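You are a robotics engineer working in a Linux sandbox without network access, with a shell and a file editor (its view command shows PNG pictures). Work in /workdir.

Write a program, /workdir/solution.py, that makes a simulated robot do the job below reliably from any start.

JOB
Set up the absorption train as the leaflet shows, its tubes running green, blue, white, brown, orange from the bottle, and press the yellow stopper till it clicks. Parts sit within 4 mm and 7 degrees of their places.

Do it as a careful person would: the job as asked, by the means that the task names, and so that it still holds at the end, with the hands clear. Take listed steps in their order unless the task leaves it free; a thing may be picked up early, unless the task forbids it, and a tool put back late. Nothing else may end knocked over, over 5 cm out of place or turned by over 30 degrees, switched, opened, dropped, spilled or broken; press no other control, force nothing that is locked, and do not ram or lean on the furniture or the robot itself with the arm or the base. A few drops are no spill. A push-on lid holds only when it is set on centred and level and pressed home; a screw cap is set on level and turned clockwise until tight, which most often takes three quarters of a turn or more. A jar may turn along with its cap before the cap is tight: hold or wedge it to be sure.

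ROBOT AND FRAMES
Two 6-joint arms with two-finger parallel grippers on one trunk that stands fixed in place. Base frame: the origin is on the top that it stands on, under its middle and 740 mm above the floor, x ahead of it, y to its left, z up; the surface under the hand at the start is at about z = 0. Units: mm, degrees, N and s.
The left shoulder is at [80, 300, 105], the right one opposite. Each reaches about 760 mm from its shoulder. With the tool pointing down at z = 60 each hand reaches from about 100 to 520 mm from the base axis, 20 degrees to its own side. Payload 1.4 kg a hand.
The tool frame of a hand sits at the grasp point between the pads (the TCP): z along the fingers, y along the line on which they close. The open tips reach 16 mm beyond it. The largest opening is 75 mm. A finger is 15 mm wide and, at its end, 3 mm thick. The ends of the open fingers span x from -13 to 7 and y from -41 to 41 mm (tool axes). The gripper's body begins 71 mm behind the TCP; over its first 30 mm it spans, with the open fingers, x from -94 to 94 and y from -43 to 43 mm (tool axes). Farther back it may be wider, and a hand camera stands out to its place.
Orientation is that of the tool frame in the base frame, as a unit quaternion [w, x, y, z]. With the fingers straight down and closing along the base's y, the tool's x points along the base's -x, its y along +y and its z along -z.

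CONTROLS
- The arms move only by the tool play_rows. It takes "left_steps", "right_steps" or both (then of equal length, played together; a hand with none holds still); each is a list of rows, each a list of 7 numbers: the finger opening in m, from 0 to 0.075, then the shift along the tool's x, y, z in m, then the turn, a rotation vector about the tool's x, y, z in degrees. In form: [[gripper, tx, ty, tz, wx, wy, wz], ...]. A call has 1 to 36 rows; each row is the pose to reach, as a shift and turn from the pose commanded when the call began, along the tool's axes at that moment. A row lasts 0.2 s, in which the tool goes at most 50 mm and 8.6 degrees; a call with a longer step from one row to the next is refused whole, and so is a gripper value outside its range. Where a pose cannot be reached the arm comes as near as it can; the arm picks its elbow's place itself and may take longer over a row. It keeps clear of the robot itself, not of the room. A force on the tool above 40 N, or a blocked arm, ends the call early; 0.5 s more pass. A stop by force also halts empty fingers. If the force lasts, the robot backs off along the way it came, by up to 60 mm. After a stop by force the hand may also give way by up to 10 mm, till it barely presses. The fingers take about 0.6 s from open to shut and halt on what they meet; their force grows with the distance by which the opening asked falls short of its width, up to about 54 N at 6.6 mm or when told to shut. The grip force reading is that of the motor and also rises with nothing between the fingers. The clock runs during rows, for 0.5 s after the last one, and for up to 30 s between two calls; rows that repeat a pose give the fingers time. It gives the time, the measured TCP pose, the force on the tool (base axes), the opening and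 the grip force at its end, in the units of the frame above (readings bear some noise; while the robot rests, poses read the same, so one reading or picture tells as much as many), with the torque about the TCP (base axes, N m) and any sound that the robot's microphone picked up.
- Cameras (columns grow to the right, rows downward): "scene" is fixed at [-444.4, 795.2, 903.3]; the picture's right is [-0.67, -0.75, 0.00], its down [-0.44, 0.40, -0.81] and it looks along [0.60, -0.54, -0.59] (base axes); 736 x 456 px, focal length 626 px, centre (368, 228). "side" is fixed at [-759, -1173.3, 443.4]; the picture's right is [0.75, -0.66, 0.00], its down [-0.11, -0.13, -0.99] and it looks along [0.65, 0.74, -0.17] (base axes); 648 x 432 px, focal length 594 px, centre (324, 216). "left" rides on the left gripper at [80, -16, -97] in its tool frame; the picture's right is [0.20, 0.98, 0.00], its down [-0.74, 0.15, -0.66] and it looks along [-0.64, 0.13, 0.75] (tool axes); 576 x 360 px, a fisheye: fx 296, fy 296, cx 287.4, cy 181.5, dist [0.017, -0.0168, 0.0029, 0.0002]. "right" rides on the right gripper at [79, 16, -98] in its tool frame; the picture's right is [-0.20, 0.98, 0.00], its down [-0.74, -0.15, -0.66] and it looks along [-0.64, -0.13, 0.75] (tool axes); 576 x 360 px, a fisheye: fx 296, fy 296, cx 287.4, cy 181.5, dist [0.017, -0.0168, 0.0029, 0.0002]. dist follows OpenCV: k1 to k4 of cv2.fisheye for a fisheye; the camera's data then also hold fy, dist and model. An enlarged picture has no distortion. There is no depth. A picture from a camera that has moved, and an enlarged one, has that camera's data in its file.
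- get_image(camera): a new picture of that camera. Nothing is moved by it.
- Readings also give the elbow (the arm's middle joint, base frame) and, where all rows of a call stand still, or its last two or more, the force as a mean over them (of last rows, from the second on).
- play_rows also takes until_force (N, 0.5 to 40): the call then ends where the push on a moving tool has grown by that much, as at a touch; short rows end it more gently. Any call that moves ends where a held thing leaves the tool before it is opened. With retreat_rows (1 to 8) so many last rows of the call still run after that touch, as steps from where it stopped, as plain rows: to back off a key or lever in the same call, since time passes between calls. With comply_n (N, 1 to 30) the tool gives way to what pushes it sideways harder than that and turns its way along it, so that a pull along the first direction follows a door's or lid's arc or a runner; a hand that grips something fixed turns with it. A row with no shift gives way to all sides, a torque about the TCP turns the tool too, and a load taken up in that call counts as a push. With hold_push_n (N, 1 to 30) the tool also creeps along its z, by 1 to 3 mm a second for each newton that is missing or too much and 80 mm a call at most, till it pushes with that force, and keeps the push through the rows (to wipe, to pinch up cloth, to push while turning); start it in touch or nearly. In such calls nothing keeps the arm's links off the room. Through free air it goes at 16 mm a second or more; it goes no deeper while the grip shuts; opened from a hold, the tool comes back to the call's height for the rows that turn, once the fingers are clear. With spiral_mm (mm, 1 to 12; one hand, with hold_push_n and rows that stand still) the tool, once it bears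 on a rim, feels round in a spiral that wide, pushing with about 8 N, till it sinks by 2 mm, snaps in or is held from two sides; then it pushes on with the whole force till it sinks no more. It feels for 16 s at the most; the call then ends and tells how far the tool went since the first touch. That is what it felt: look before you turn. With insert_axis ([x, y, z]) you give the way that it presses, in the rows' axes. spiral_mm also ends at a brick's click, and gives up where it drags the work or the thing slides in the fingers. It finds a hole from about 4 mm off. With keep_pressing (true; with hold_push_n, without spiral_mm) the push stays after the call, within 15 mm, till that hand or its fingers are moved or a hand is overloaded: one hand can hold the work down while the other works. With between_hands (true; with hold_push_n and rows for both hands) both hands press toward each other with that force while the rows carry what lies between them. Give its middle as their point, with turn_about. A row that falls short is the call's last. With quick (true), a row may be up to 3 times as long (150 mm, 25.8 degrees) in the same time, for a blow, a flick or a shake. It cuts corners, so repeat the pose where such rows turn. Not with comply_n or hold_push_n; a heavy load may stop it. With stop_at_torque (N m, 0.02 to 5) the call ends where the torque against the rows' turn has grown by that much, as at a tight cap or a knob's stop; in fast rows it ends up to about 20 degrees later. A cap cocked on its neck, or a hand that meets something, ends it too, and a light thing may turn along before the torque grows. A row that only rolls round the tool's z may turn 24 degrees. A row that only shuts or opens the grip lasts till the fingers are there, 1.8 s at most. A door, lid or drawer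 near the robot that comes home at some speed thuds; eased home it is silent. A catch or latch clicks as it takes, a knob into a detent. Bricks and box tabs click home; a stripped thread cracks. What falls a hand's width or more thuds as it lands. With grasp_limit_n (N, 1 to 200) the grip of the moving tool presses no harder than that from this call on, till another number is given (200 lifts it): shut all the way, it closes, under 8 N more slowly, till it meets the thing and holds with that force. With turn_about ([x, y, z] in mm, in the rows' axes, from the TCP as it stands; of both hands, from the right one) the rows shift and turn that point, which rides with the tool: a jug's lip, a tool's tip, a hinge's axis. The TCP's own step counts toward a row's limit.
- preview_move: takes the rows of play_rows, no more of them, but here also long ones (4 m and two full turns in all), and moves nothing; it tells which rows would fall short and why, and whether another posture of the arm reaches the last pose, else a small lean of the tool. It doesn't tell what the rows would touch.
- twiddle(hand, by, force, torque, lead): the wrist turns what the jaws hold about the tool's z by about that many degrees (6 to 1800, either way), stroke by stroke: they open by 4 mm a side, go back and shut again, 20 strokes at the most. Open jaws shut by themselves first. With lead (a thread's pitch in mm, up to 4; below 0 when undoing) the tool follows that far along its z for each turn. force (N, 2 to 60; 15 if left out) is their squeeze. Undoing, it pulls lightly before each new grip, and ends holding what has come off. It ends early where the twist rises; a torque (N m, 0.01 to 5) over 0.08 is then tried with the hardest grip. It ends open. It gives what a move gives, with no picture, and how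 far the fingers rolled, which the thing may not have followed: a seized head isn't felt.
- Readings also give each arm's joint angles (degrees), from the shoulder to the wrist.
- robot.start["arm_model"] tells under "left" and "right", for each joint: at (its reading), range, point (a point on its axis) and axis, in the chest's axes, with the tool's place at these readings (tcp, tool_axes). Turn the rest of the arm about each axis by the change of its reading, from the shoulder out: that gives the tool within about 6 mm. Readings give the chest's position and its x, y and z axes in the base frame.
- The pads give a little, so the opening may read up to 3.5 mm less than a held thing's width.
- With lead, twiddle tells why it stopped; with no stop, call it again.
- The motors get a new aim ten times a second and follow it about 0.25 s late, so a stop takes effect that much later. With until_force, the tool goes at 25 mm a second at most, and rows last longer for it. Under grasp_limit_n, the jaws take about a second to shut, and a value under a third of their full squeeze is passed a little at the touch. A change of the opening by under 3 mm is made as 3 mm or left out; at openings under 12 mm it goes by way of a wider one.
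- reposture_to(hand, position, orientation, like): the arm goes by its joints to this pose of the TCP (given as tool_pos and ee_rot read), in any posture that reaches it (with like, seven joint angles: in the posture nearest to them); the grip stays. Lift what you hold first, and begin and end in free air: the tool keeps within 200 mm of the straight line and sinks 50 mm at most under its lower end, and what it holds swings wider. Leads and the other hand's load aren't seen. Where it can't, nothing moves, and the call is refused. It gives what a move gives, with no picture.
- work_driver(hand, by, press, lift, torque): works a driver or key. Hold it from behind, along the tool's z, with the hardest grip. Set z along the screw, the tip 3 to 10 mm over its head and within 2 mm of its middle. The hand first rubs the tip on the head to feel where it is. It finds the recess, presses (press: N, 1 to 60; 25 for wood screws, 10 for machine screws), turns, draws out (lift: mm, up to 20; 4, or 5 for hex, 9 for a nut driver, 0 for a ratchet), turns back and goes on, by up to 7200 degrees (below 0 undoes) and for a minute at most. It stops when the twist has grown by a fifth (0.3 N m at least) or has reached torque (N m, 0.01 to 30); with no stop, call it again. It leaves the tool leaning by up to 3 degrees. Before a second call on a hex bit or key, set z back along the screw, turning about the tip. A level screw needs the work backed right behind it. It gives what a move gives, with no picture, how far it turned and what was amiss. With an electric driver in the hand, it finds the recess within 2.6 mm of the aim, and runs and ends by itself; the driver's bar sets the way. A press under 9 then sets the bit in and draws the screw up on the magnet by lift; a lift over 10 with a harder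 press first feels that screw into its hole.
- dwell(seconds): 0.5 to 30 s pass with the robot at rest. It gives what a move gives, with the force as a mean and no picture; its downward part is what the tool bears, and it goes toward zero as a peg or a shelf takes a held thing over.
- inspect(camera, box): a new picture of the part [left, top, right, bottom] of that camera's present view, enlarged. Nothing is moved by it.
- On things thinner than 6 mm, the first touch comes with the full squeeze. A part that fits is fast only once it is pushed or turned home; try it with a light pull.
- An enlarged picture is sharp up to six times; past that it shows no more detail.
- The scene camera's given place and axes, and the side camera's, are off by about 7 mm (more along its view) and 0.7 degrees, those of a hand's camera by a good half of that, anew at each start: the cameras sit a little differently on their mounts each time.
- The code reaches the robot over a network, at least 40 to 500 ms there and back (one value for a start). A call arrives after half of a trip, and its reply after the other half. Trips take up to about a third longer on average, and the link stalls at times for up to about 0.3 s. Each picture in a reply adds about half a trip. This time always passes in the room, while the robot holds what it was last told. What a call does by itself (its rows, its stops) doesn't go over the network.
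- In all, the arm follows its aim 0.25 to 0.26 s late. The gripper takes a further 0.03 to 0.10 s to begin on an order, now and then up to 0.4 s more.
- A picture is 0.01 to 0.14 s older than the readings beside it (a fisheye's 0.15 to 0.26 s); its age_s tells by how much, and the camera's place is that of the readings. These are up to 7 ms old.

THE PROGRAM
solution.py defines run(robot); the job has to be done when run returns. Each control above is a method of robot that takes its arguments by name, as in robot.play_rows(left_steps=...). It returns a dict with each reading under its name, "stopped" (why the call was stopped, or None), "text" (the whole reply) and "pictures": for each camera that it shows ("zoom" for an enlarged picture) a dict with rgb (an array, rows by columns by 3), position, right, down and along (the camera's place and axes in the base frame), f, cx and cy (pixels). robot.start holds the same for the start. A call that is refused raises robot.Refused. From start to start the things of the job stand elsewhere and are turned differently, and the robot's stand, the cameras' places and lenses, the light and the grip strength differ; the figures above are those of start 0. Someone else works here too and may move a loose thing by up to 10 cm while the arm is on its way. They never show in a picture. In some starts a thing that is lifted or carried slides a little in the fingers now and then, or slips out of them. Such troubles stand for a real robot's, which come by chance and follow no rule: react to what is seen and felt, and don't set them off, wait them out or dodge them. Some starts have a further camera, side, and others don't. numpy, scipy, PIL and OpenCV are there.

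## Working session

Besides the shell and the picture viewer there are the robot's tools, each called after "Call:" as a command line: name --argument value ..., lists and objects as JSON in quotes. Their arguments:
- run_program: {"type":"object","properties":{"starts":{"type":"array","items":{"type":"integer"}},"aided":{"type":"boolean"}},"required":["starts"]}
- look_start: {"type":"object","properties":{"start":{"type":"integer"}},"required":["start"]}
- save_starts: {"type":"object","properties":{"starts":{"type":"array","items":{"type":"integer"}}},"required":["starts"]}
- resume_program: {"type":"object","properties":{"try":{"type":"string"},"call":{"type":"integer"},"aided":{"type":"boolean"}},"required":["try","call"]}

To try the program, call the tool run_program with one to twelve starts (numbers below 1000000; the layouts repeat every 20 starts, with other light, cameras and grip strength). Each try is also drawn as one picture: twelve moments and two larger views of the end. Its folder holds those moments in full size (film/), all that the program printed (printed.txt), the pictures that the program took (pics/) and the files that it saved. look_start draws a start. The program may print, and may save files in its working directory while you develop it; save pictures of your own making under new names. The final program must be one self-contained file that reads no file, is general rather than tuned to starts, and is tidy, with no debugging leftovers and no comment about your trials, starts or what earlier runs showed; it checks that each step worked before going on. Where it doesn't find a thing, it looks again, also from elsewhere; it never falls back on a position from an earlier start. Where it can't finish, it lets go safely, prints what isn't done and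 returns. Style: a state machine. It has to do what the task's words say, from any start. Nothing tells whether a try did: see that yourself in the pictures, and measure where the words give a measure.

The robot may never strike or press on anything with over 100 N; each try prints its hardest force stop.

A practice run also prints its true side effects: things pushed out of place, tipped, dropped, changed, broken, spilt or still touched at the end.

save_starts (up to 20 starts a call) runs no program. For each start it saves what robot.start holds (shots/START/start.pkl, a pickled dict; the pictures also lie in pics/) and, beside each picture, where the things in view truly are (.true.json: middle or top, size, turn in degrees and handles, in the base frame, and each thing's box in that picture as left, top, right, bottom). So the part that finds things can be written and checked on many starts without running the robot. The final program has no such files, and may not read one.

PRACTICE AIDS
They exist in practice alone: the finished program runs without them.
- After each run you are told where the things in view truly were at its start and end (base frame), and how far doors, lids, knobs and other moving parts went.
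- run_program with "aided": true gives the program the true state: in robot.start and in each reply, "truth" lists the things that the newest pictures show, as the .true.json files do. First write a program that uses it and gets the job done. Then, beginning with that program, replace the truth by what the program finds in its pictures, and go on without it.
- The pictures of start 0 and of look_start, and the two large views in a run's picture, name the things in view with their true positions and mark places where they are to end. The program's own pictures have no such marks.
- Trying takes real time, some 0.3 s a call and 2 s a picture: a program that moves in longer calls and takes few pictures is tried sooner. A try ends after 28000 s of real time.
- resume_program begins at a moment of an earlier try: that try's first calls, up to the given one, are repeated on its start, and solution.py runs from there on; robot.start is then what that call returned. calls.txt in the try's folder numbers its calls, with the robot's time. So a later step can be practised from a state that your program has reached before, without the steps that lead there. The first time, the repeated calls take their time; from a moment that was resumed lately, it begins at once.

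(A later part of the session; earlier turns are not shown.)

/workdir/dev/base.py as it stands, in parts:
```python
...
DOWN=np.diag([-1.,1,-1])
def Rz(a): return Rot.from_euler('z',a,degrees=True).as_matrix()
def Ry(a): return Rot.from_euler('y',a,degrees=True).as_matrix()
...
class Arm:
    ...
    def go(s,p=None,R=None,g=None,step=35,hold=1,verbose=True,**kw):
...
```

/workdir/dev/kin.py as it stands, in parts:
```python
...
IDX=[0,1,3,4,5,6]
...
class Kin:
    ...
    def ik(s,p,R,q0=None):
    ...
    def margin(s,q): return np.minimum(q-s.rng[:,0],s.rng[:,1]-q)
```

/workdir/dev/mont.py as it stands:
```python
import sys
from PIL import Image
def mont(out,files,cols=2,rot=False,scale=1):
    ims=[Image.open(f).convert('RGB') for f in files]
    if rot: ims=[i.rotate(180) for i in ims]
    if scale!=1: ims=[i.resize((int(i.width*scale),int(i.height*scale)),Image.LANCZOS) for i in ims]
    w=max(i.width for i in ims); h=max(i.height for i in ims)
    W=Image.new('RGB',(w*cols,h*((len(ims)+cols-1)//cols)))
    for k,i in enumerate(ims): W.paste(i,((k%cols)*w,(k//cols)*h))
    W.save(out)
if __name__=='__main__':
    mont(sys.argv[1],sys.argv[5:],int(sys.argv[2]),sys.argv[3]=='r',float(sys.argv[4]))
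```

View /workdir/tmp/a.png

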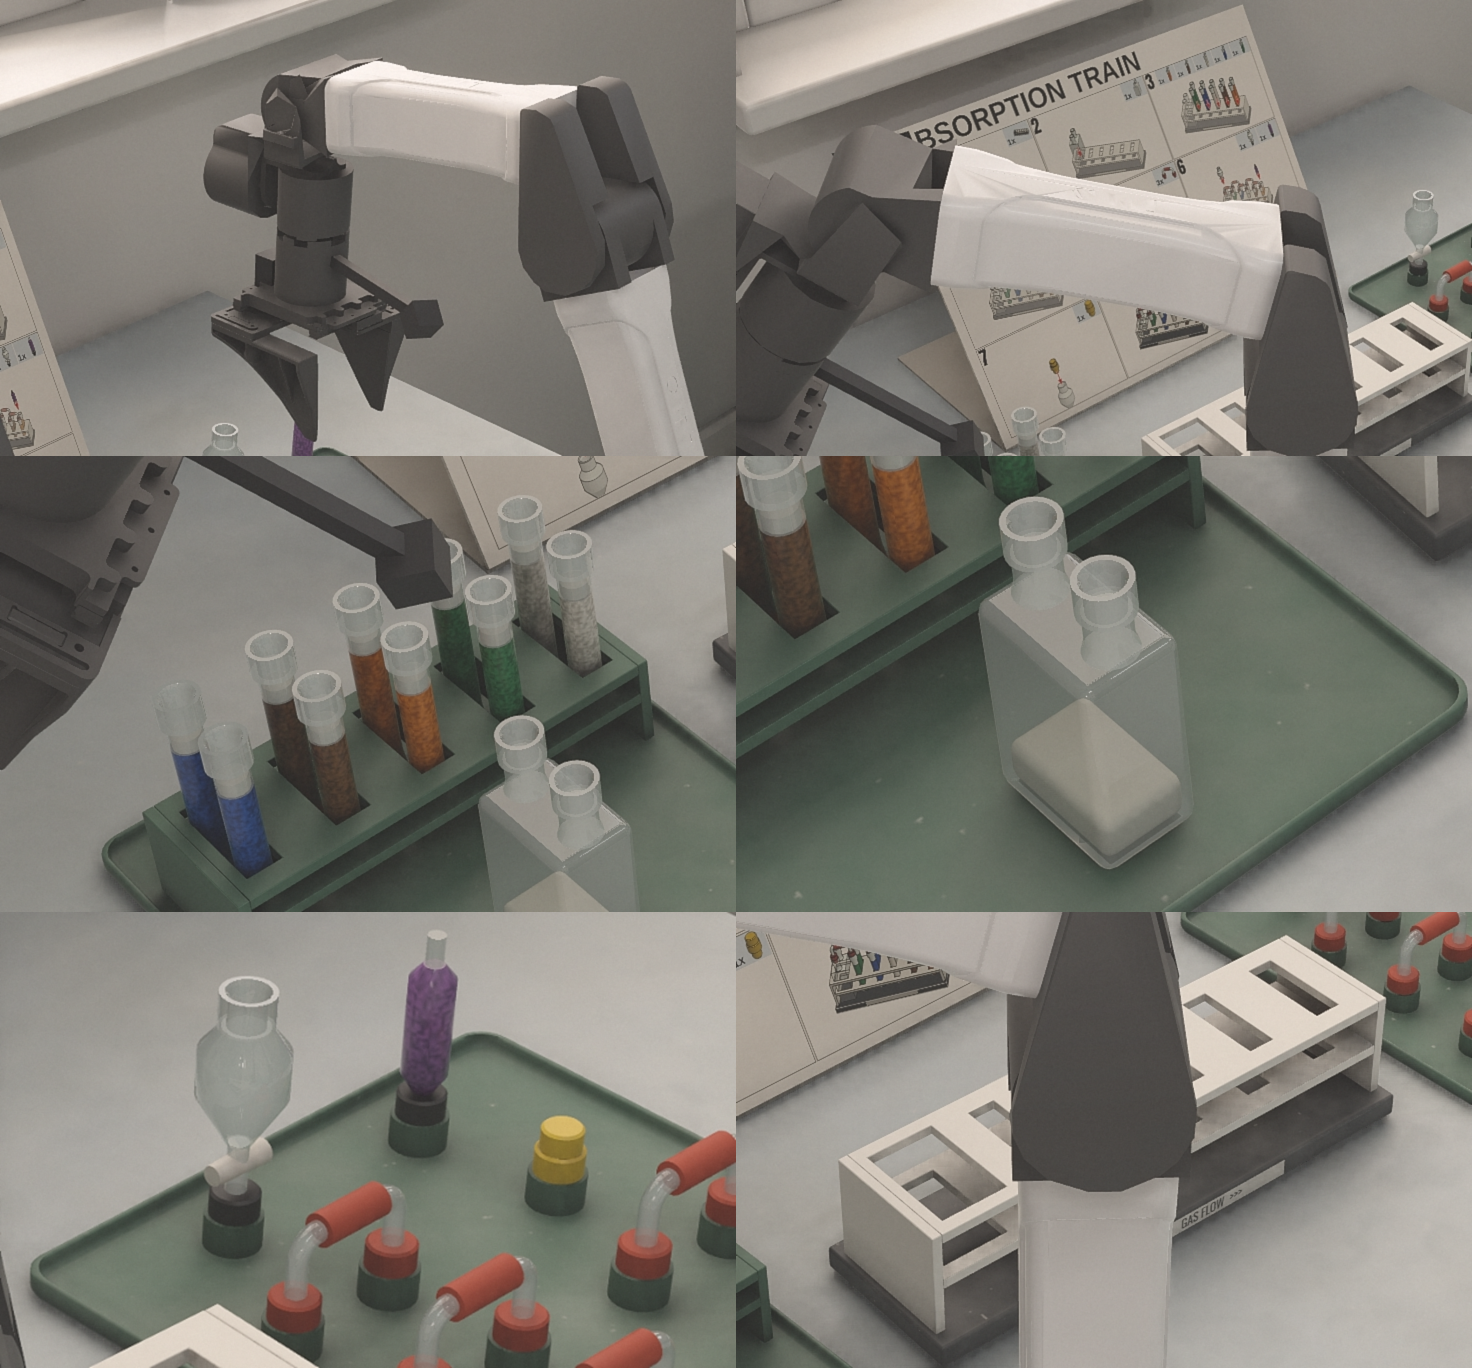

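View /workdir/tmp/b.png

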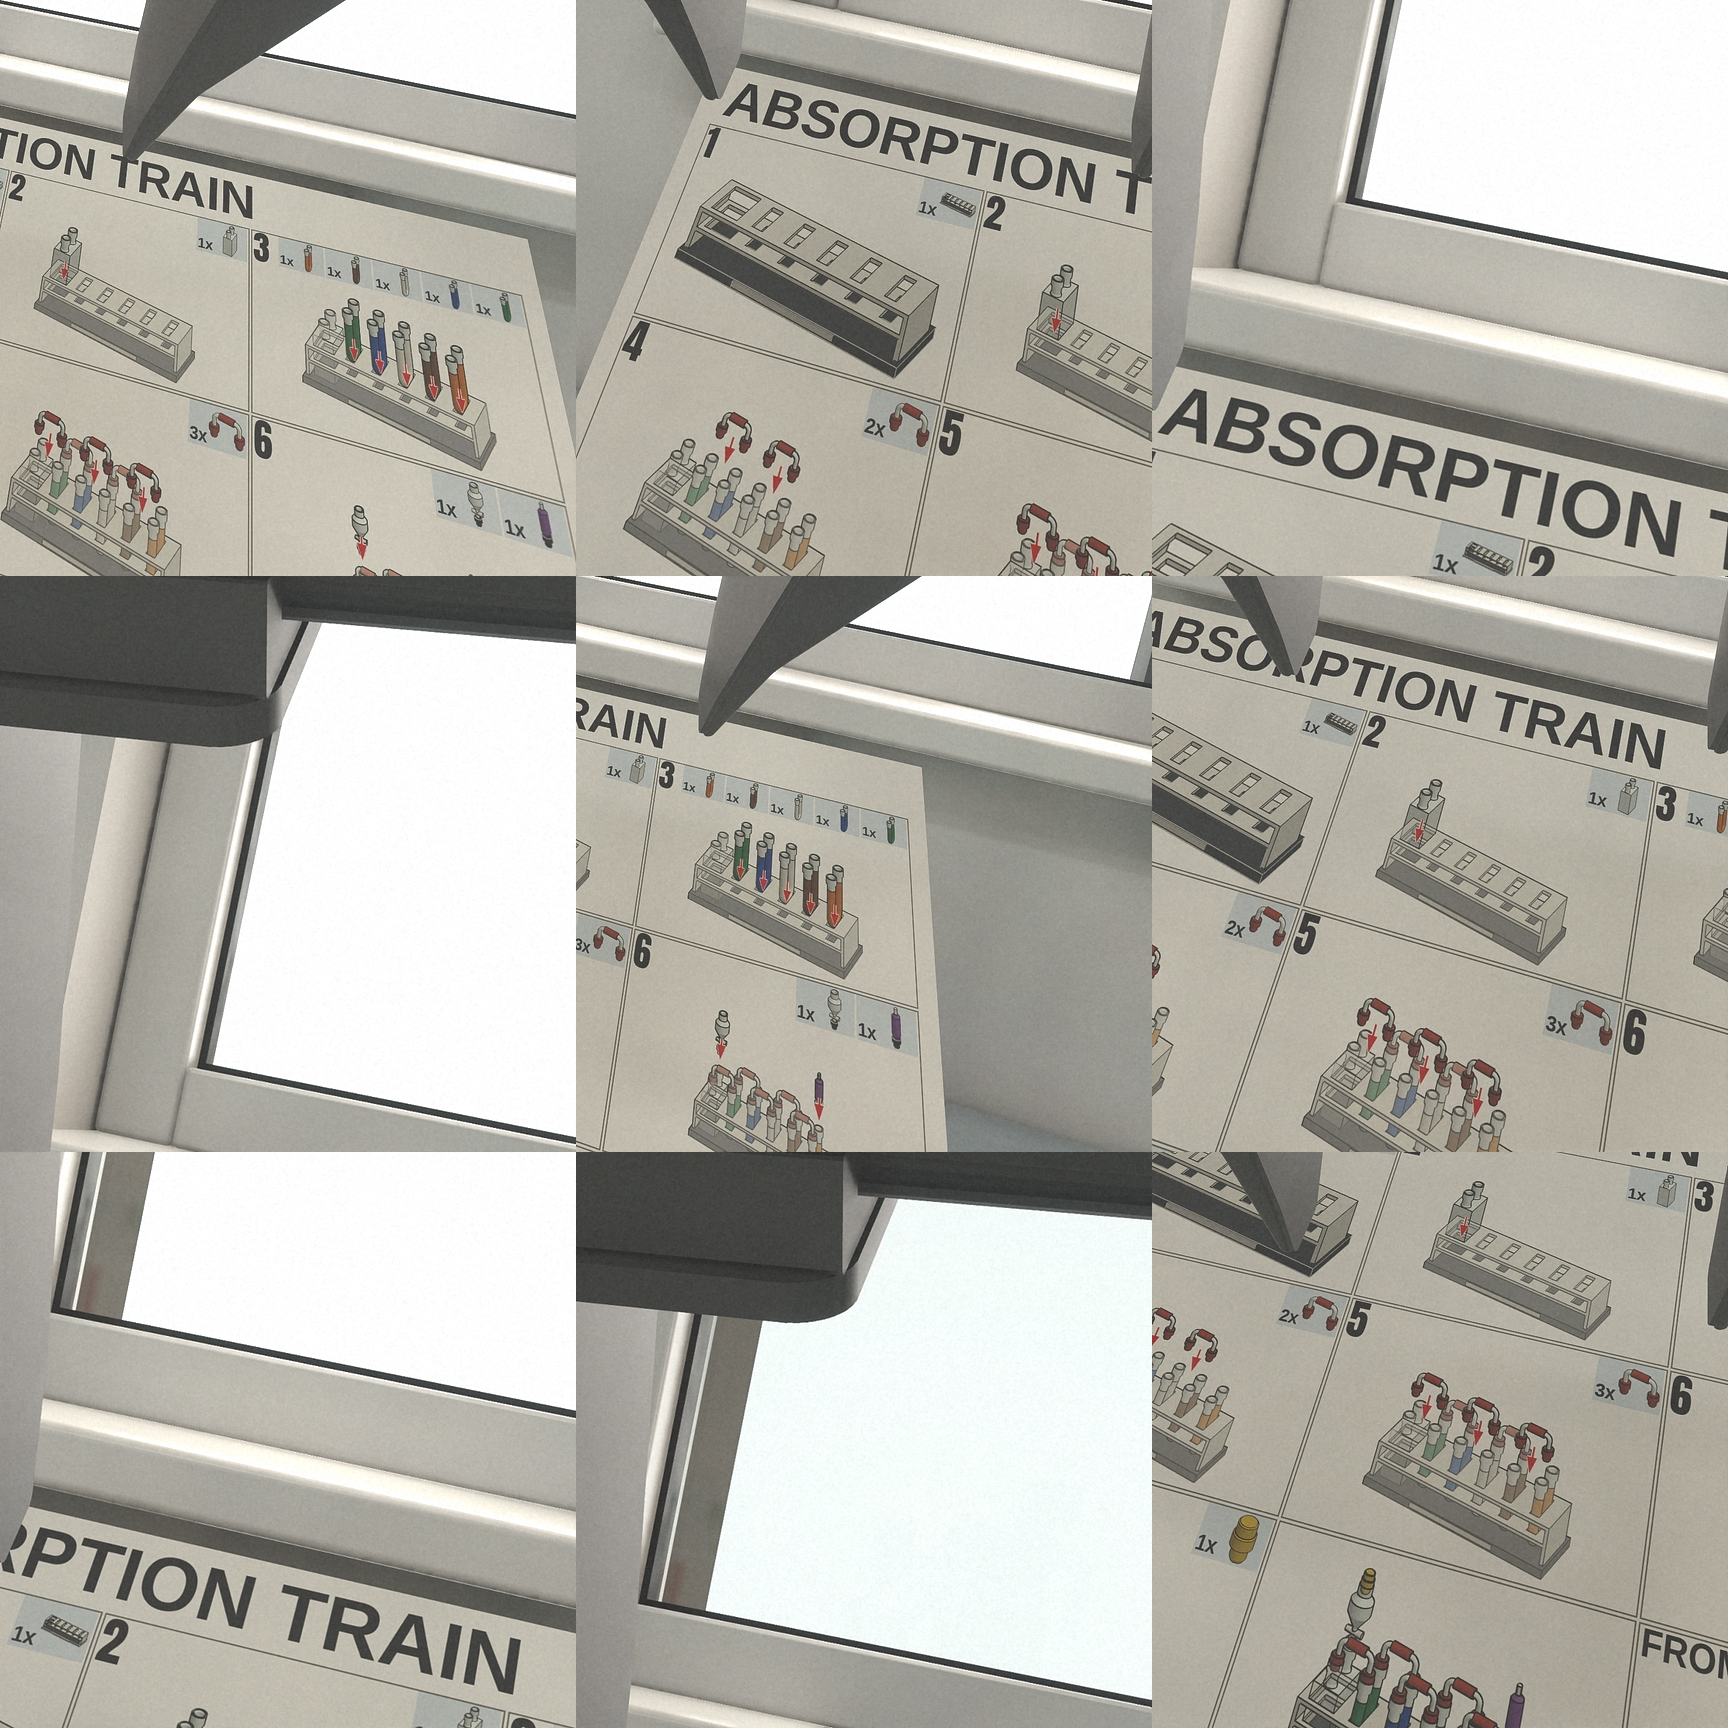

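```bash
cd /workdir
cat dev/base.py dev/kin.py > solution.py; cat >> solution.py <<'EOF'
def run(robot):
    L=Arm(robot,'left'); R=Arm(robot,'right')
    K={s:Kin(robot.start,s) for s in('left','right')}
    data=[]
    def view(A,tgt,az,tilt,dist,boxes=()):
        Rm=Rz(az)@Ry(-tilt)@DOWN
        d=np.array([-80,16 if A.side=='left' else -16,97.]); d/=np.linalg.norm(d)
        p=np.array(tgt)-Rm@d*(dist-127)
        p[2]=max(p[2],175)
        q,e=K[A.side].ik(p,Rm,np.array(A.last[A.side+'_joint angles'])[IDX])
        if e>0.5 or K[A.side].margin(q).min()<3: print('skip',tgt,az,tilt,dist,q); return
        A.go(p,Rm)
        r=robot.get_image(camera=A.side)
        rd={k:v for k,v in A.last.items() if k not in('pictures','truth')}
        data.append((A.side,rd,r['pictures'][A.side],None))
        for b in boxes:
            r=robot.inspect(camera=A.side,box=b)
            data.append((A.side,rd,r['pictures']['zoom'],b))
    L.go([400,296,200],Ry(-25)@DOWN)
    R.go([400,-296,200],Ry(-25)@DOWN)
    B=[[168,0,408,240]]
    view(L,[388,348,130],0,25,200,B+[[230,30,350,150]])
    view(L,[388,420,130],20,20,200,B)
    view(L,[290,389,130],20,20,200,B+[[230,30,350,150]])
    view(L,[290,389,130],60,20,200,B)
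    view(L,[290,389,130],-40,20,200,B)
    view(L,[388,310,130],60,30,200,B)
    for y,az,t,z in [(180,0,10,120),(180,-30,20,130),(120,-60,20,150),(60,-30,15,120),(60,0,20,130),(0,-60,25,130),(0,-85,25,130),(100,20,15,130),(120,-40,35,200)]:
        view(L,[350,y,z],az,t,200,B)
    L.go([350,300,220],Ry(-25)@DOWN)
    for x,y,az,t,z in [(420,-260,0,15,120),(350,-260,0,10,120),(420,-230,60,20,120),(370,-200,80,20,120),(460,-260,0,30,100),(350,-30,60,25,130),(350,60,70,30,130),(350,-30,20,20,130)]:
        view(R,[x,y,z],az,t,200,B)
    pickle.dump((robot.start,data),open('data.pkl','wb'))
EOF
```

```text
(no output)
```

Call:
run_program --starts '[0]'

```text
start 0: the program ran to its end; ended at 88 s after 71 calls; force stops 0; side effects: none; picture: runs/005_start0/film.png
truly, at the start (base frame, mm): absorption rack middle [319.0, 65.0, 41.0], turned -92.0 degrees; two-necked bottle middle [265.0, 389.0, 64.0], turned -88.0 degrees; green absorption tube middle [388.0, 348.0, 63.0], turned -88.0 degrees; blue absorption tube middle [382.0, 486.0, 63.0], turned -88.0 degrees; white absorption tube middle [390.0, 302.0, 63.0], turned -88.0 degrees; brown absorption tube middle [384.0, 440.0, 63.0], turned -88.0 degrees; orange absorption tube middle [386.0, 394.0, 63.0], turned -88.0 degrees; glass bridge middle [270.0, -202.0, 30.0], turned -90.0 degrees; glass bridge middle [270.0, -318.0, 30.0], turned -90.0 degrees; glass bridge middle [330.0, -202.0, 30.0], turned -90.0 degrees; glass bridge middle [330.0, -318.0, 30.0], turned -90.0 degrees; glass bridge middle [390.0, -202.0, 30.0], turned -90.0 degrees; guard tube middle [450.0, -310.0, 49.0], turned -90.0 degrees; dropping funnel middle [450.0, -210.0, 57.0], turned -90.0 degrees;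 funnel stopper middle [390.0, -318.0, 21.0], turned 90.0 degrees; bridge tray middle [355.0, -260.0, 9.0], turned -90.0 degrees
truly, at the end (base frame, mm): absorption rack middle [319.0, 65.0, 41.0], turned -92.0 degrees; two-necked bottle middle [265.0, 389.0, 64.0], turned -88.0 degrees; green absorption tube middle [388.0, 348.0, 63.0], turned -88.0 degrees; blue absorption tube middle [382.0, 486.0, 63.0], turned -88.0 degrees; white absorption tube middle [390.0, 302.0, 63.0], turned -88.0 degrees; brown absorption tube middle [384.0, 440.0, 63.0], turned -88.0 degrees; orange absorption tube middle [386.0, 394.0, 63.0], turned -88.0 degrees; glass bridge middle [270.0, -202.0, 30.0], turned -90.0 degrees; glass bridge middle [270.0, -318.0, 30.0], turned -90.0 degrees; glass bridge middle [330.0, -202.0, 30.0], turned -90.0 degrees; glass bridge middle [330.0, -318.0, 30.0], turned -90.0 degrees; glass bridge middle [390.0, -202.0, 30.0], turned -90.0 degrees; guard tube middle [450.0, -310.0, 49.0], turned -90.0 degrees; dropping funnel middle [450.0, -210.0, 57.0], turned -90.0 degrees; funnel stopper middle [390.0, -318.0, 21.0], turned 90.0 degrees; absorption tube tray middle [335.0, 392.0, 27.0], turned -88.0 degrees
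] err [-0.22  1.16  1.46] rot [ 0.02 -0.06  0.32] F [-0.9, 1.2, -1.5] w 74.9 q [25.5, -3.7, 0.0, 93.3, 73.6, 78.9, -32.6] None []
left cmd [294.33  81.5  175.  ] err [0.87 0.4  0.3 ] rot [-0.16 -0.08 -0.08] F [-0.4, 0.4, -0.3] w 74.9 q [42.8, 7.3, 0.0, 84.5, 73.3, 93.2, 12.3] None []
left cmd [287.6   50.78 175.  ] err [ 1.    0.32 -0.2 ] rot [-0.34 -0.17 -0.06] F [-0.2, 1.1, 0.1] w 74.9 q [49.4, 9.2, 0.0, 82.6, 74.5, 105.0, 47.6] None []
left cmd [309.33  52.   175.  ] err [-0.93 -0.2   0.1 ] rot [0.2  0.08 0.05] F [-1.0, -0.9, -1.0] w 74.9 q [43.6, 5.3, 0.0, 88.4, 62.4, 83.2, -14.9] None []
left cmd [335.12  64.32 175.  ] err [-1.12  0.58  0.4 ] rot [-0.1  -0.12  0.09] F [-1.5, 0.8, -0.8] w 74.9 q [37.1, 11.0, 0.0, 81.1, 70.4, 71.8, -45.0] None []
left cmd [297.74  71.17 175.  ] err [0.96 0.83 0.6 ] rot [-0.44  0.22 -0.19] F [0.4, 1.9, 0.1] w 74.9 q [43.6, 11.9, 0.0, 78.6, 82.4, 102.9, 62.7] None []
left cmd [290.62 157.8  219.34] err [1.88 0.7  0.56] rot [0.08 0.07 0.17] F [0.0, -1.3, 0.1] w 74.9 q [29.1, -18.7, 0.0, 102.2, 62.0, 83.9, -8.9] None []
left cmd [350. 300. 220.] err [ 1.7 -0.8 -2.1] rot [-0.26 -0.07 -0.41] F [-0.4, 0.3, -0.9] w 74.9 q [0.0, -6.0, 0.0, 89.7, 71.2, 89.6, -0.3] None []
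right cmd [ 361.03 -250.78  175.  ] err [ 1.97 -1.42  1.4 ] rot [ 0.44 -0.4   0.17] F [1.4, 0.7, 0.9] w 74.9 q [8.7, 4.0, 0.0, 88.0, 72.7, 91.7, 8.3] None []
right cmd [ 294.92 -250.78  175.  ] err [ 1.78 -1.12 -1.8 ] rot [ 0.22 -0.33  0.13] F [2.3, -0.6, 1.8] w 74.9 q [10.8, -5.5, 0.0, 97.9, 77.5, 91.7, 10.5] None []
right cmd [ 380.82 -279.44  175.  ] err [-0.62 -0.76  1.5 ] rot [-0.08 -0.25 -0.09] F [-0.8, -0.4, -0.4] w 74.9 q [1.2, 6.8, 0.0, 84.7, 77.5, 73.1, -57.1] None []
right cmd [ 350.09 -259.86  175.  ] err [ 2.81 -2.14  1.  ] rot [-0.06 -0.12 -0.49] F [3.8, 0.5, 2.6] w 74.9 q [4.4, 3.7, 0.0, 88.1, 82.8, 70.7, -74.2] None []
right cmd [ 392.16 -250.78  175.  ] err [ 0.24 -1.62  0.2 ] rot [ 0.27 -0.13  0.31] F [1.3, -1.0, 1.9] w 74.9 q [9.2, -3.4, 0.0, 98.8, 54.8, 94.2, 7.9] None []
right cmd [309.33 -82.   175.  ] err [ 0.47 -1.3  -1.3 ] rot [ 0.09 -0.49 -0.49] F [-0.3, 0.2, 1.8] w 74.9 q [39.2, 0.4, 0.0, 93.9, 61.6, 81.8, -18.7] None []
right cmd [318.14  -0.59 175.  ] err [-0.34 -1.51  0.8 ] rot [-0.2  -0.08 -0.36] F [-0.9, -1.8, -1.5] w 74.9 q [46.7, 10.7, 0.0, 83.2, 58.1, 79.0, -20.3] None []
right cmd [288.21 -42.68 175.  ] err [ 0.59  0.48 -1.6 ] rot [ 0.41 -0.06  0.31] F [0.3, -0.5, 0.1] w 74.9 q [49.5, 8.6, 0.0, 83.9, 69.5, 99.4, 27.8] None []
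```

```bash
cd /workdir; python3 -c "
import pickle
from PIL import Image
s,d=pickle.load(open('runs/005_start0/data.pkl','rb'))
import os; os.makedirs('tmp/d',exist_ok=True)
for i,(side,rd,p,b) in enumerate(d):
    Image.fromarray(p['rgb']).save(f'tmp/d/{i:02d}.png'); print(i,side,b,p['rgb'].shape[:2],p['f'],end=' | ')
"; python3 dev/mont.py tmp/a.png 3 r 1 tmp/d/{01,02,06,07,09,11}.png
```

```text
0 left None (360, 576) 296.0 | 1 left [168, 0, 408, 240] (576, 576) 581.8 | 2 left [230, 30, 350, 150] (576, 576) 1246.9 | 3 left None (360, 576) 296.0 | 4 left [168, 0, 408, 240] (576, 576) 581.8 | 5 left None (360, 576) 296.0 | 6 left [168, 0, 408, 240] (576, 576) 581.8 | 7 left [230, 30, 350, 150] (576, 576) 1246.9 | 8 left None (360, 576) 296.0 | 9 left [168, 0, 408, 240] (576, 576) 581.8 | 10 left None (360, 576) 296.0 | 11 left [168, 0, 408, 240] (576, 576) 581.8 | 12 left None (360, 576) 296.0 | 13 left [168, 0, 408, 240] (576, 576) 581.8 | 14 left None (360, 576) 296.0 | 15 left [168, 0, 408, 240] (576, 576) 581.8 | 16 left None (360, 576) 296.0 | 17 left [168, 0, 408, 240] (576, 576) 581.8 | 18 left None (360, 576) 296.0 | 19 left [168, 0, 408, 240] (576, 576) 581.8 | 20 left None (360, 576) 296.0 | 21 left [168, 0, 408, 240] (576, 576) 581.8 | 22 left None (360, 576) 296.0 | 23 left [168, 0, 408, 240] (576, 576) 581.8 | 24 left None (360, 576) 296.0 | 25 left [168, 0, 408, 240] (576, 576) 581.8 | 26 left None (360, 576) 296.0 | 27 left [168, 0, 408, 240] (576, 576) 581.8 | 28 left None (360, 576) 296.0 | 29 left [168, 0, 408, 240] (576, 576) 581.8 | 30 right None (360, 576) 296.0 | 31 right [168, 0, 408, 240] (576, 576) 581.8 | 32 right None (360, 576) 296.0 | 33 right [168, 0, 408, 240] (576, 576) 581.8 | 34 right None (360, 576) 296.0 | 35 right [168, 0, 408, 240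] (576, 576) 581.8 | 36 right None (360, 576) 296.0 | 37 right [168, 0, 408, 240] (576, 576) 581.8 | 38 right None (360, 576) 296.0 | 39 right [168, 0, 408, 240] (576, 576) 581.8 | 40 right None (360, 576) 296.0 | 41 right [168, 0, 408, 240] (576, 576) 581.8 | 42 right None (360, 576) 296.0 | 43 right [168, 0, 408, 240] (576, 576) 581.8 | 44 right None (360, 576) 296.0 | 45 right [168, 0, 408, 240] (576, 576) 581.8 | 
```

View /workdir/tmp/a.png

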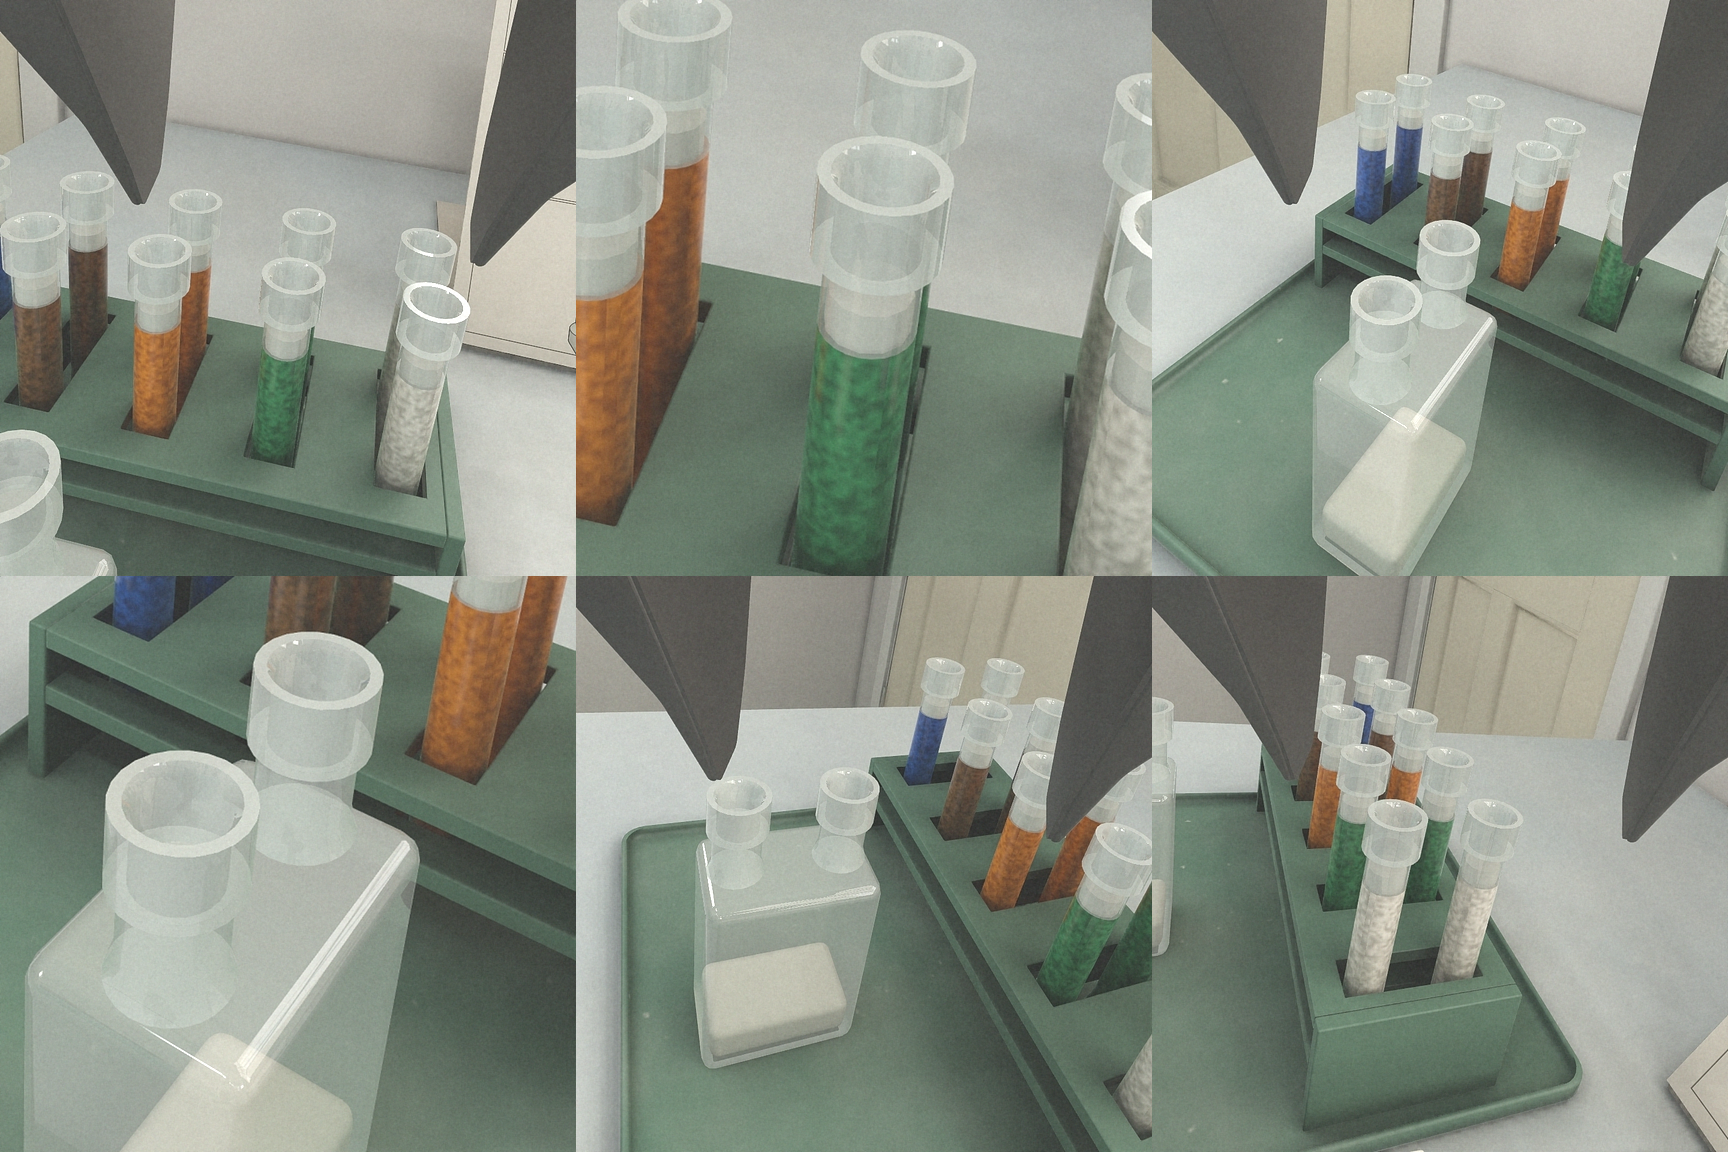

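```bash
cd /workdir; python3 dev/mont.py tmp/a.png 3 r 1 tmp/d/{13,19,43,31,33,37}.png
```

```text
(no output)
```

View /workdir/tmp/a.png

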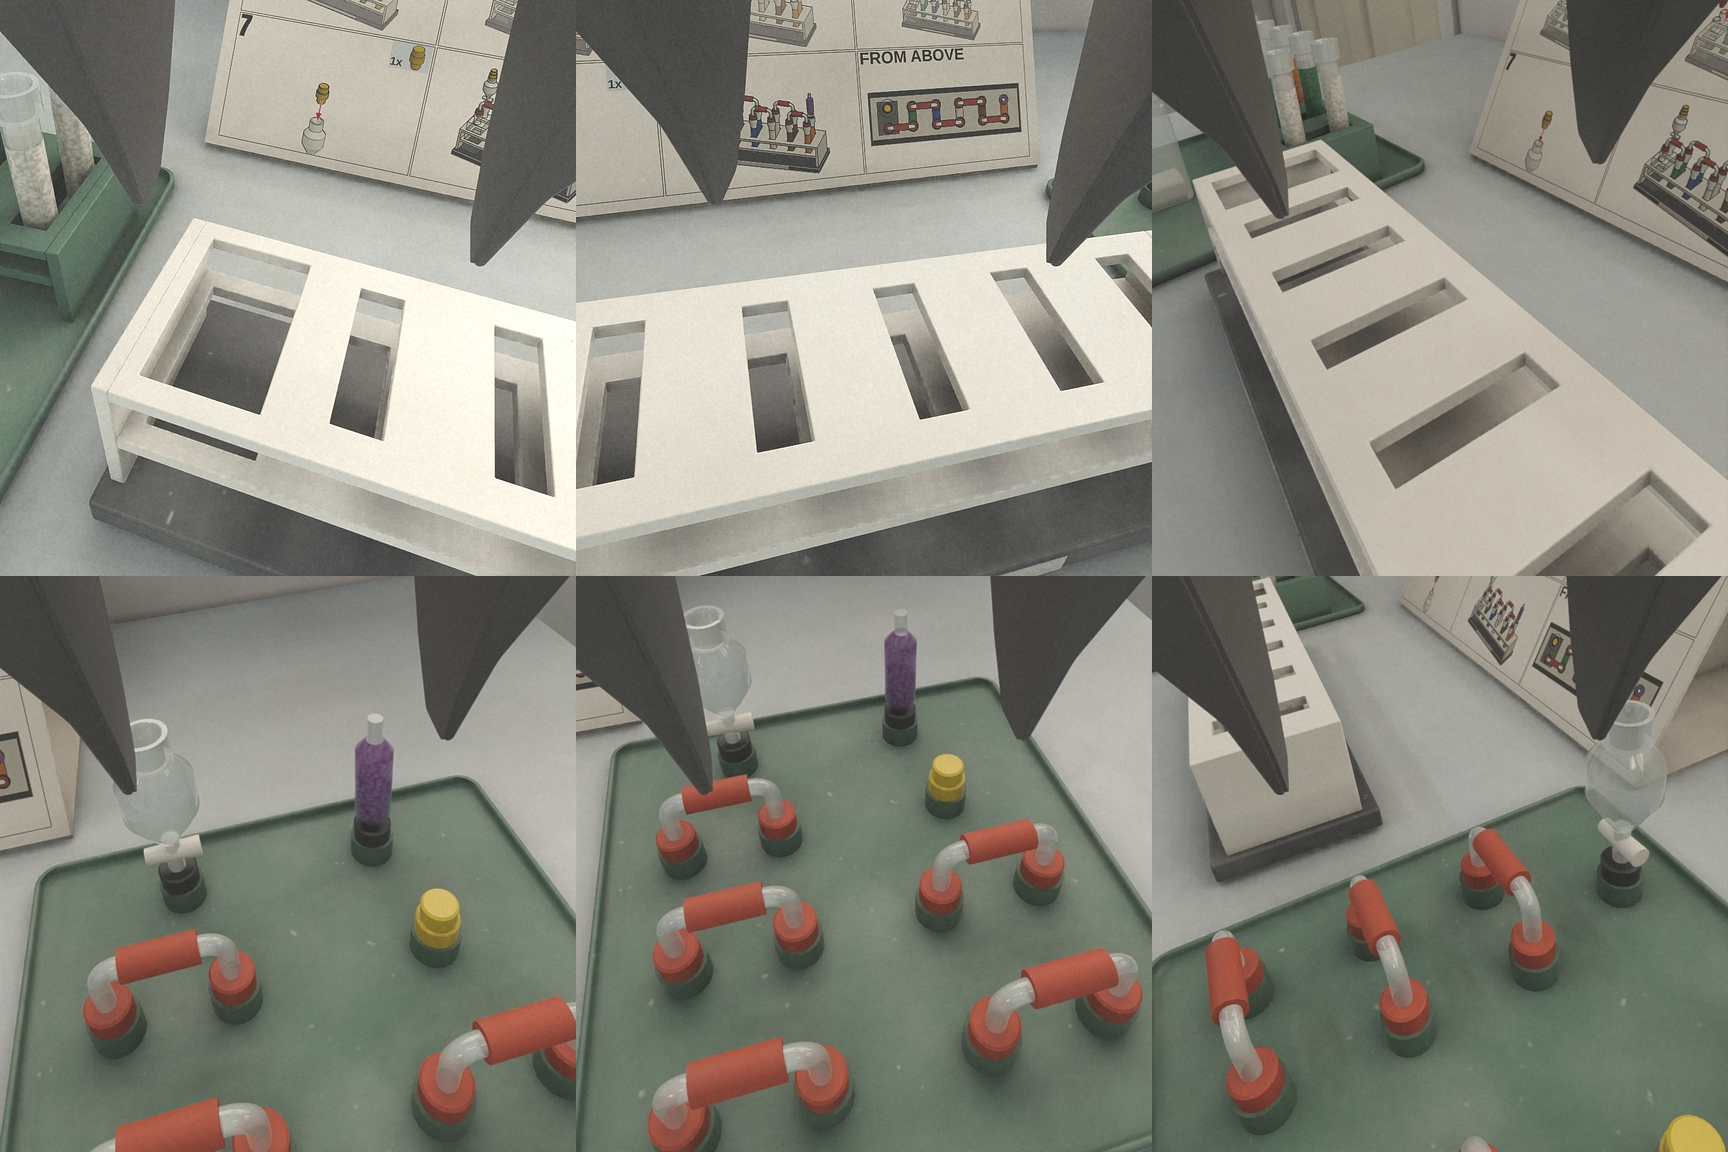

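```bash
cd /workdir; cat > dev/vis.py <<'EOF'
import numpy as np, cv2, pickle
from scipy.spatial.transform import Rotation as Rot
from scipy.optimize import least_squares
from scipy.ndimage import map_coordinates
from PIL import Image
np.set_printoptions(precision=2,suppress=True,linewidth=200)
def T(R=None,p=(0,0,0)):
    M=np.eye(4); M[:3,3]=p
    if R is not None: M[:3,:3]=R
    return M
def Rz(a): return Rot.from_euler('z',a,degrees=True).as_matrix()
def Ry(a): return Rot.from_euler('y',a,degrees=True).as_matrix()
def Rx(a): return Rot.from_euler('x',a,degrees=True).as_matrix()
def ex(v): return T(Rot.from_rotvec(v[3:6],degrees=True).as_matrix(),v[:3])
def lg(M): return np.r_[M[:3,3],Rot.from_matrix(M[:3,:3]).as_rotvec(degrees=True)]
inv=np.linalg.inv
def ap(M,P): return np.asarray(P,float)@M[:3,:3].T+M[:3,3]
def q2R(q): return Rot.from_quat([q[1],q[2],q[3],q[0]]).as_matrix()
class Cam:
    def __init__(s,p):
        s.rgb=p['rgb']; s.f=p['f']; s.c=np.array([p['cx'],p['cy']]); s.k=p.get('dist') if p.get('model')=='fisheye' else None
        s.T=T(Rot.from_matrix(np.array([p['right'],p['down'],p['along']]).T).as_matrix(),p['position'])
        s.h,s.w=s.rgb.shape[:2]
        s.img=cv2.GaussianBlur(np.sqrt(s.rgb.astype(np.float32)+8)*20,(0,0),0.8)
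    def px(s,P):
        P=np.asarray(P,float)
        if s.k is None: return P[...,:2]/np.maximum(P[...,2:],1)*s.f+s.c-0.5
        r=np.linalg.norm(P[...,:2],axis=-1,keepdims=True)+1e-9; th=np.arctan2(r,P[...,2:]); t2=th*th
        return P[...,:2]/r*th*(1+t2*(s.k[0]+t2*(s.k[1]+t2*(s.k[2]+t2*s.k[3]))))*s.f+s.c-0.5
    def ray(s,uv):
        d=(np.asarray(uv,float)+0.5-s.c)/s.f
        if s.k is None:
            v=np.concatenate([d,np.ones(d.shape[:-1]+(1,))],-1); return v/np.linalg.norm(v,axis=-1,keepdims=True)
        r=np.linalg.norm(d,axis=-1,keepdims=True)+1e-9; th=r.copy()
        for _ in range(6):
            t2=th*th; th=r/(1+t2*(s.k[0]+t2*(s.k[1]+t2*(s.k[2]+t2*s.k[3]))))
        return np.concatenate([d/r*np.sin(th),np.cos(th)],-1)
def seg(a,b,step=4):
    a=np.array(a,float);b=np.array(b,float); n=max(2,int(np.linalg.norm(b-a)/step)); t=(np.arange(n)+.5)/n
    return np.c_[a+(b-a)*t[:,None],np.tile((b-a)/np.linalg.norm(b-a),(n,1))]
def segn(a,b,n):
    a=np.array(a,float);b=np.array(b,float); t=(np.arange(n)+.5)/n
    return np.c_[a+(b-a)*t[:,None],np.tile((b-a)/np.linalg.norm(b-a),(n,1))]
def rect(cx,cy,sx,sy,z,nx,ny):
    c=[(cx-sx/2,cy-sy/2,z),(cx+sx/2,cy-sy/2,z),(cx+sx/2,cy+sy/2,z),(cx-sx/2,cy+sy/2,z)]
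    return np.vstack([segn(c[i],c[(i+1)%4],(nx,ny)[i%2]) for i in range(4)])
def ring(c,r,n=24,a0=0,a1=360):
    a=np.radians(a0+(a1-a0)*(np.arange(n)+.5)/n); z=0*a
    return np.c_[c[0]+r*np.cos(a),c[1]+r*np.sin(a),c[2]+z,-np.sin(a),np.cos(a),z]
def proj(cam,M,E):
    P=ap(M,E[:,:3]); u=cam.px(P); t=cam.px(P+0.3*E[:,3:6]@M[:3,:3].T)-u
    t/=np.linalg.norm(t,axis=1,keepdims=True)+1e-9
    return u,np.c_[-t[:,1],t[:,0]]
def search(cam,u,n,rng):
    s=np.arange(-rng-1,rng+1.01,0.5)
    G=(u[:,None]+s[None,:,None]*n[:,None]).astype(np.float32); t=np.c_[n[:,1],-n[:,0]].astype(np.float32)[:,None]
    V=sum(cv2.remap(cam.img,G+k*t,None,cv2.INTER_LINEAR,borderMode=cv2.BORDER_REPLICATE) for k in(-1.5,0,1.5))/3
    g=np.linalg.norm(V[:,2:]-V[:,:-2],axis=2); s=s[1:-1]
    pk=np.zeros_like(g); pk[:,1:-1]=np.where((g[:,1:-1]>=g[:,:-2])&(g[:,1:-1]>g[:,2:]),g[:,1:-1],0)
    i=np.clip(np.argmax(np.minimum(pk,12)*np.exp(-0.5*(s/(0.6*rng))**2),1),1,len(s)-2); k=np.arange(len(u))
    a,b,c=g[k,i-1],g[k,i],g[k,i+1]
    d=s[i]+0.5*np.clip(0.5*(a-c)/(a-2*b+c-1e-9),-.5,.5)
    ok=(u[:,0]>3)&(u[:,1]>3)&(u[:,0]<cam.w-4)&(u[:,1]<cam.h-4)
    return d,np.where(ok,pk[k,i],0)
def fit(cams,fun,x0,sig,ranges=(8,5,3,2,2),verbose=False):
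    """fun(x)->list of (cam index, object->camera, edges)"""
    x0=np.array(x0,float); x=x0.copy(); sig=np.array(sig,float)
    for rng in ranges:
        obs=[]
        for ci,M,E in fun(x):
            u,n=proj(cams[ci],M,E); d,g=search(cams[ci],u,n,rng)
            obs.append((u+d[:,None]*n,n,np.clip((g-2)/6,0,1)))
        def res(x): return np.concatenate([((cams[ci].px(ap(M,E[:,:3]))-o[0])*o[1]).sum(1) for (ci,M,E),o in zip(fun(x),obs)])
        w0=np.concatenate([o[2] for o in obs]); r=res(x)
        J=np.array([(res(x+1e-3*e)-r)/1e-3 for e in np.eye(len(x))]).T; dx=np.zeros(len(x))
        for it in range(8):
            rr=r+J@dx; w=w0/(1+(rr/(0.22*rng))**2)**2
            H=J.T@(J*w[:,None])+np.diag(1/sig**2)
            dx=-np.linalg.solve(H,J.T@(w*r)+(x-x0)/sig**2)
        x=x+dx
    if verbose: print('inl',np.mean((np.abs(rr)<0.7)[w0>0]),'rms',np.sqrt((w*rr**2).sum()/w.sum()))
    return x
def draw(cam,items,scale=1,rot=True,col=(255,0,255)):
    im=cv2.resize(cam.rgb,None,fx=scale,fy=scale,interpolation=cv2.INTER_CUBIC)
    for M,E in items:
        for u in cam.px(ap(M,E[:,:3])):
            u=(u+.5)*scale-.5
            if np.abs(u).max()<5000: cv2.circle(im,(int(round(u[0]*16)),int(round(u[1]*16))),10,col,-1,cv2.LINE_AA,4)
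    return im[::-1,::-1] if rot else im
def sheet(ims,cols,out):
    w=max(i.shape[1] for i in ims); h=max(i.shape[0] for i in ims)
    W=np.zeros((h*((len(ims)+cols-1)//cols),w*cols,3),np.uint8)
    for k,i in enumerate(ims): W[(k//cols)*h:(k//cols)*h+i.shape[0],(k%cols)*w:(k%cols)*w+i.shape[1]]=i
    Image.fromarray(W).save(out)
EOF
cat > tmp/m1.py <<'EOF'
import sys; sys.path.insert(0,'dev')
from vis import *
s,d=pickle.load(open('runs/005_start0/data.pkl','rb'))
cams=[Cam(p) for _,_,p,_ in d]
RK=T(Rz(-92),(319,65,0))
c=cams[13]
uv=575-np.array([(214,240),(311,266),(261,413),(141,375),(361,289),(405,301),(382,439),(330,424),(495,326),(542,338),(555,496),(495,478),(194,219),(92,385)],float)
def pts(g):
    a,b,w,l,u0,L,W,ub=g
    r=lambda u,w,l:[(u-w/2,l/2,81),(u+w/2,l/2,81),(u+w/2,-l/2,81),(u-w/2,-l/2,81)]
    return np.array(r(u0-50+ub,a,b)+r(u0,w,l)+r(u0+50,w,l)+[(-L/2,W/2,81),(-L/2,-W/2,81)])
g0=np.array([44,66,17,58,-70,312,80,0.])
f=lambda x:np.r_[(c.px(ap(inv(c.T@ex(x[:6]))@RK,pts(x[6:])))-uv).ravel(),(x[11]-312)]
o=least_squares(f,np.r_[np.zeros(6),g0]); print(o.x,np.abs(o.fun).max())
corr=c.T@ex(o.x[:6])@inv(c.T); print(lg(corr))
x=o.x
def rack(g):
    a,b,w,l,u0,L,W,ub=g
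    return np.vstack([rect(u0-50+ub,0,a,b,81,8,12),rect(0,0,L,W,81,60,16)]+[rect(u0+50*i,0,w,l,81,4,12) for i in range(5)])
ims=[]
for i in (13,19,25,43):
    c=cams[i]; ims.append(draw(c,[(inv(c.T@ex(x[:6]))@RK,rack(x[6:]))]))
sheet(ims,2,'tmp/a.png')
EOF
python3 tmp/m1.py
```

```text
[ -5.59  -2.28  -1.72  -3.16   0.4   -3.1   40.71  62.34  16.53  54.57 -73.4  312.    78.63   0.34] 1.3999089610243232
[ 20.99 -20.61  -7.69  -1.47  -3.45   2.37]
```

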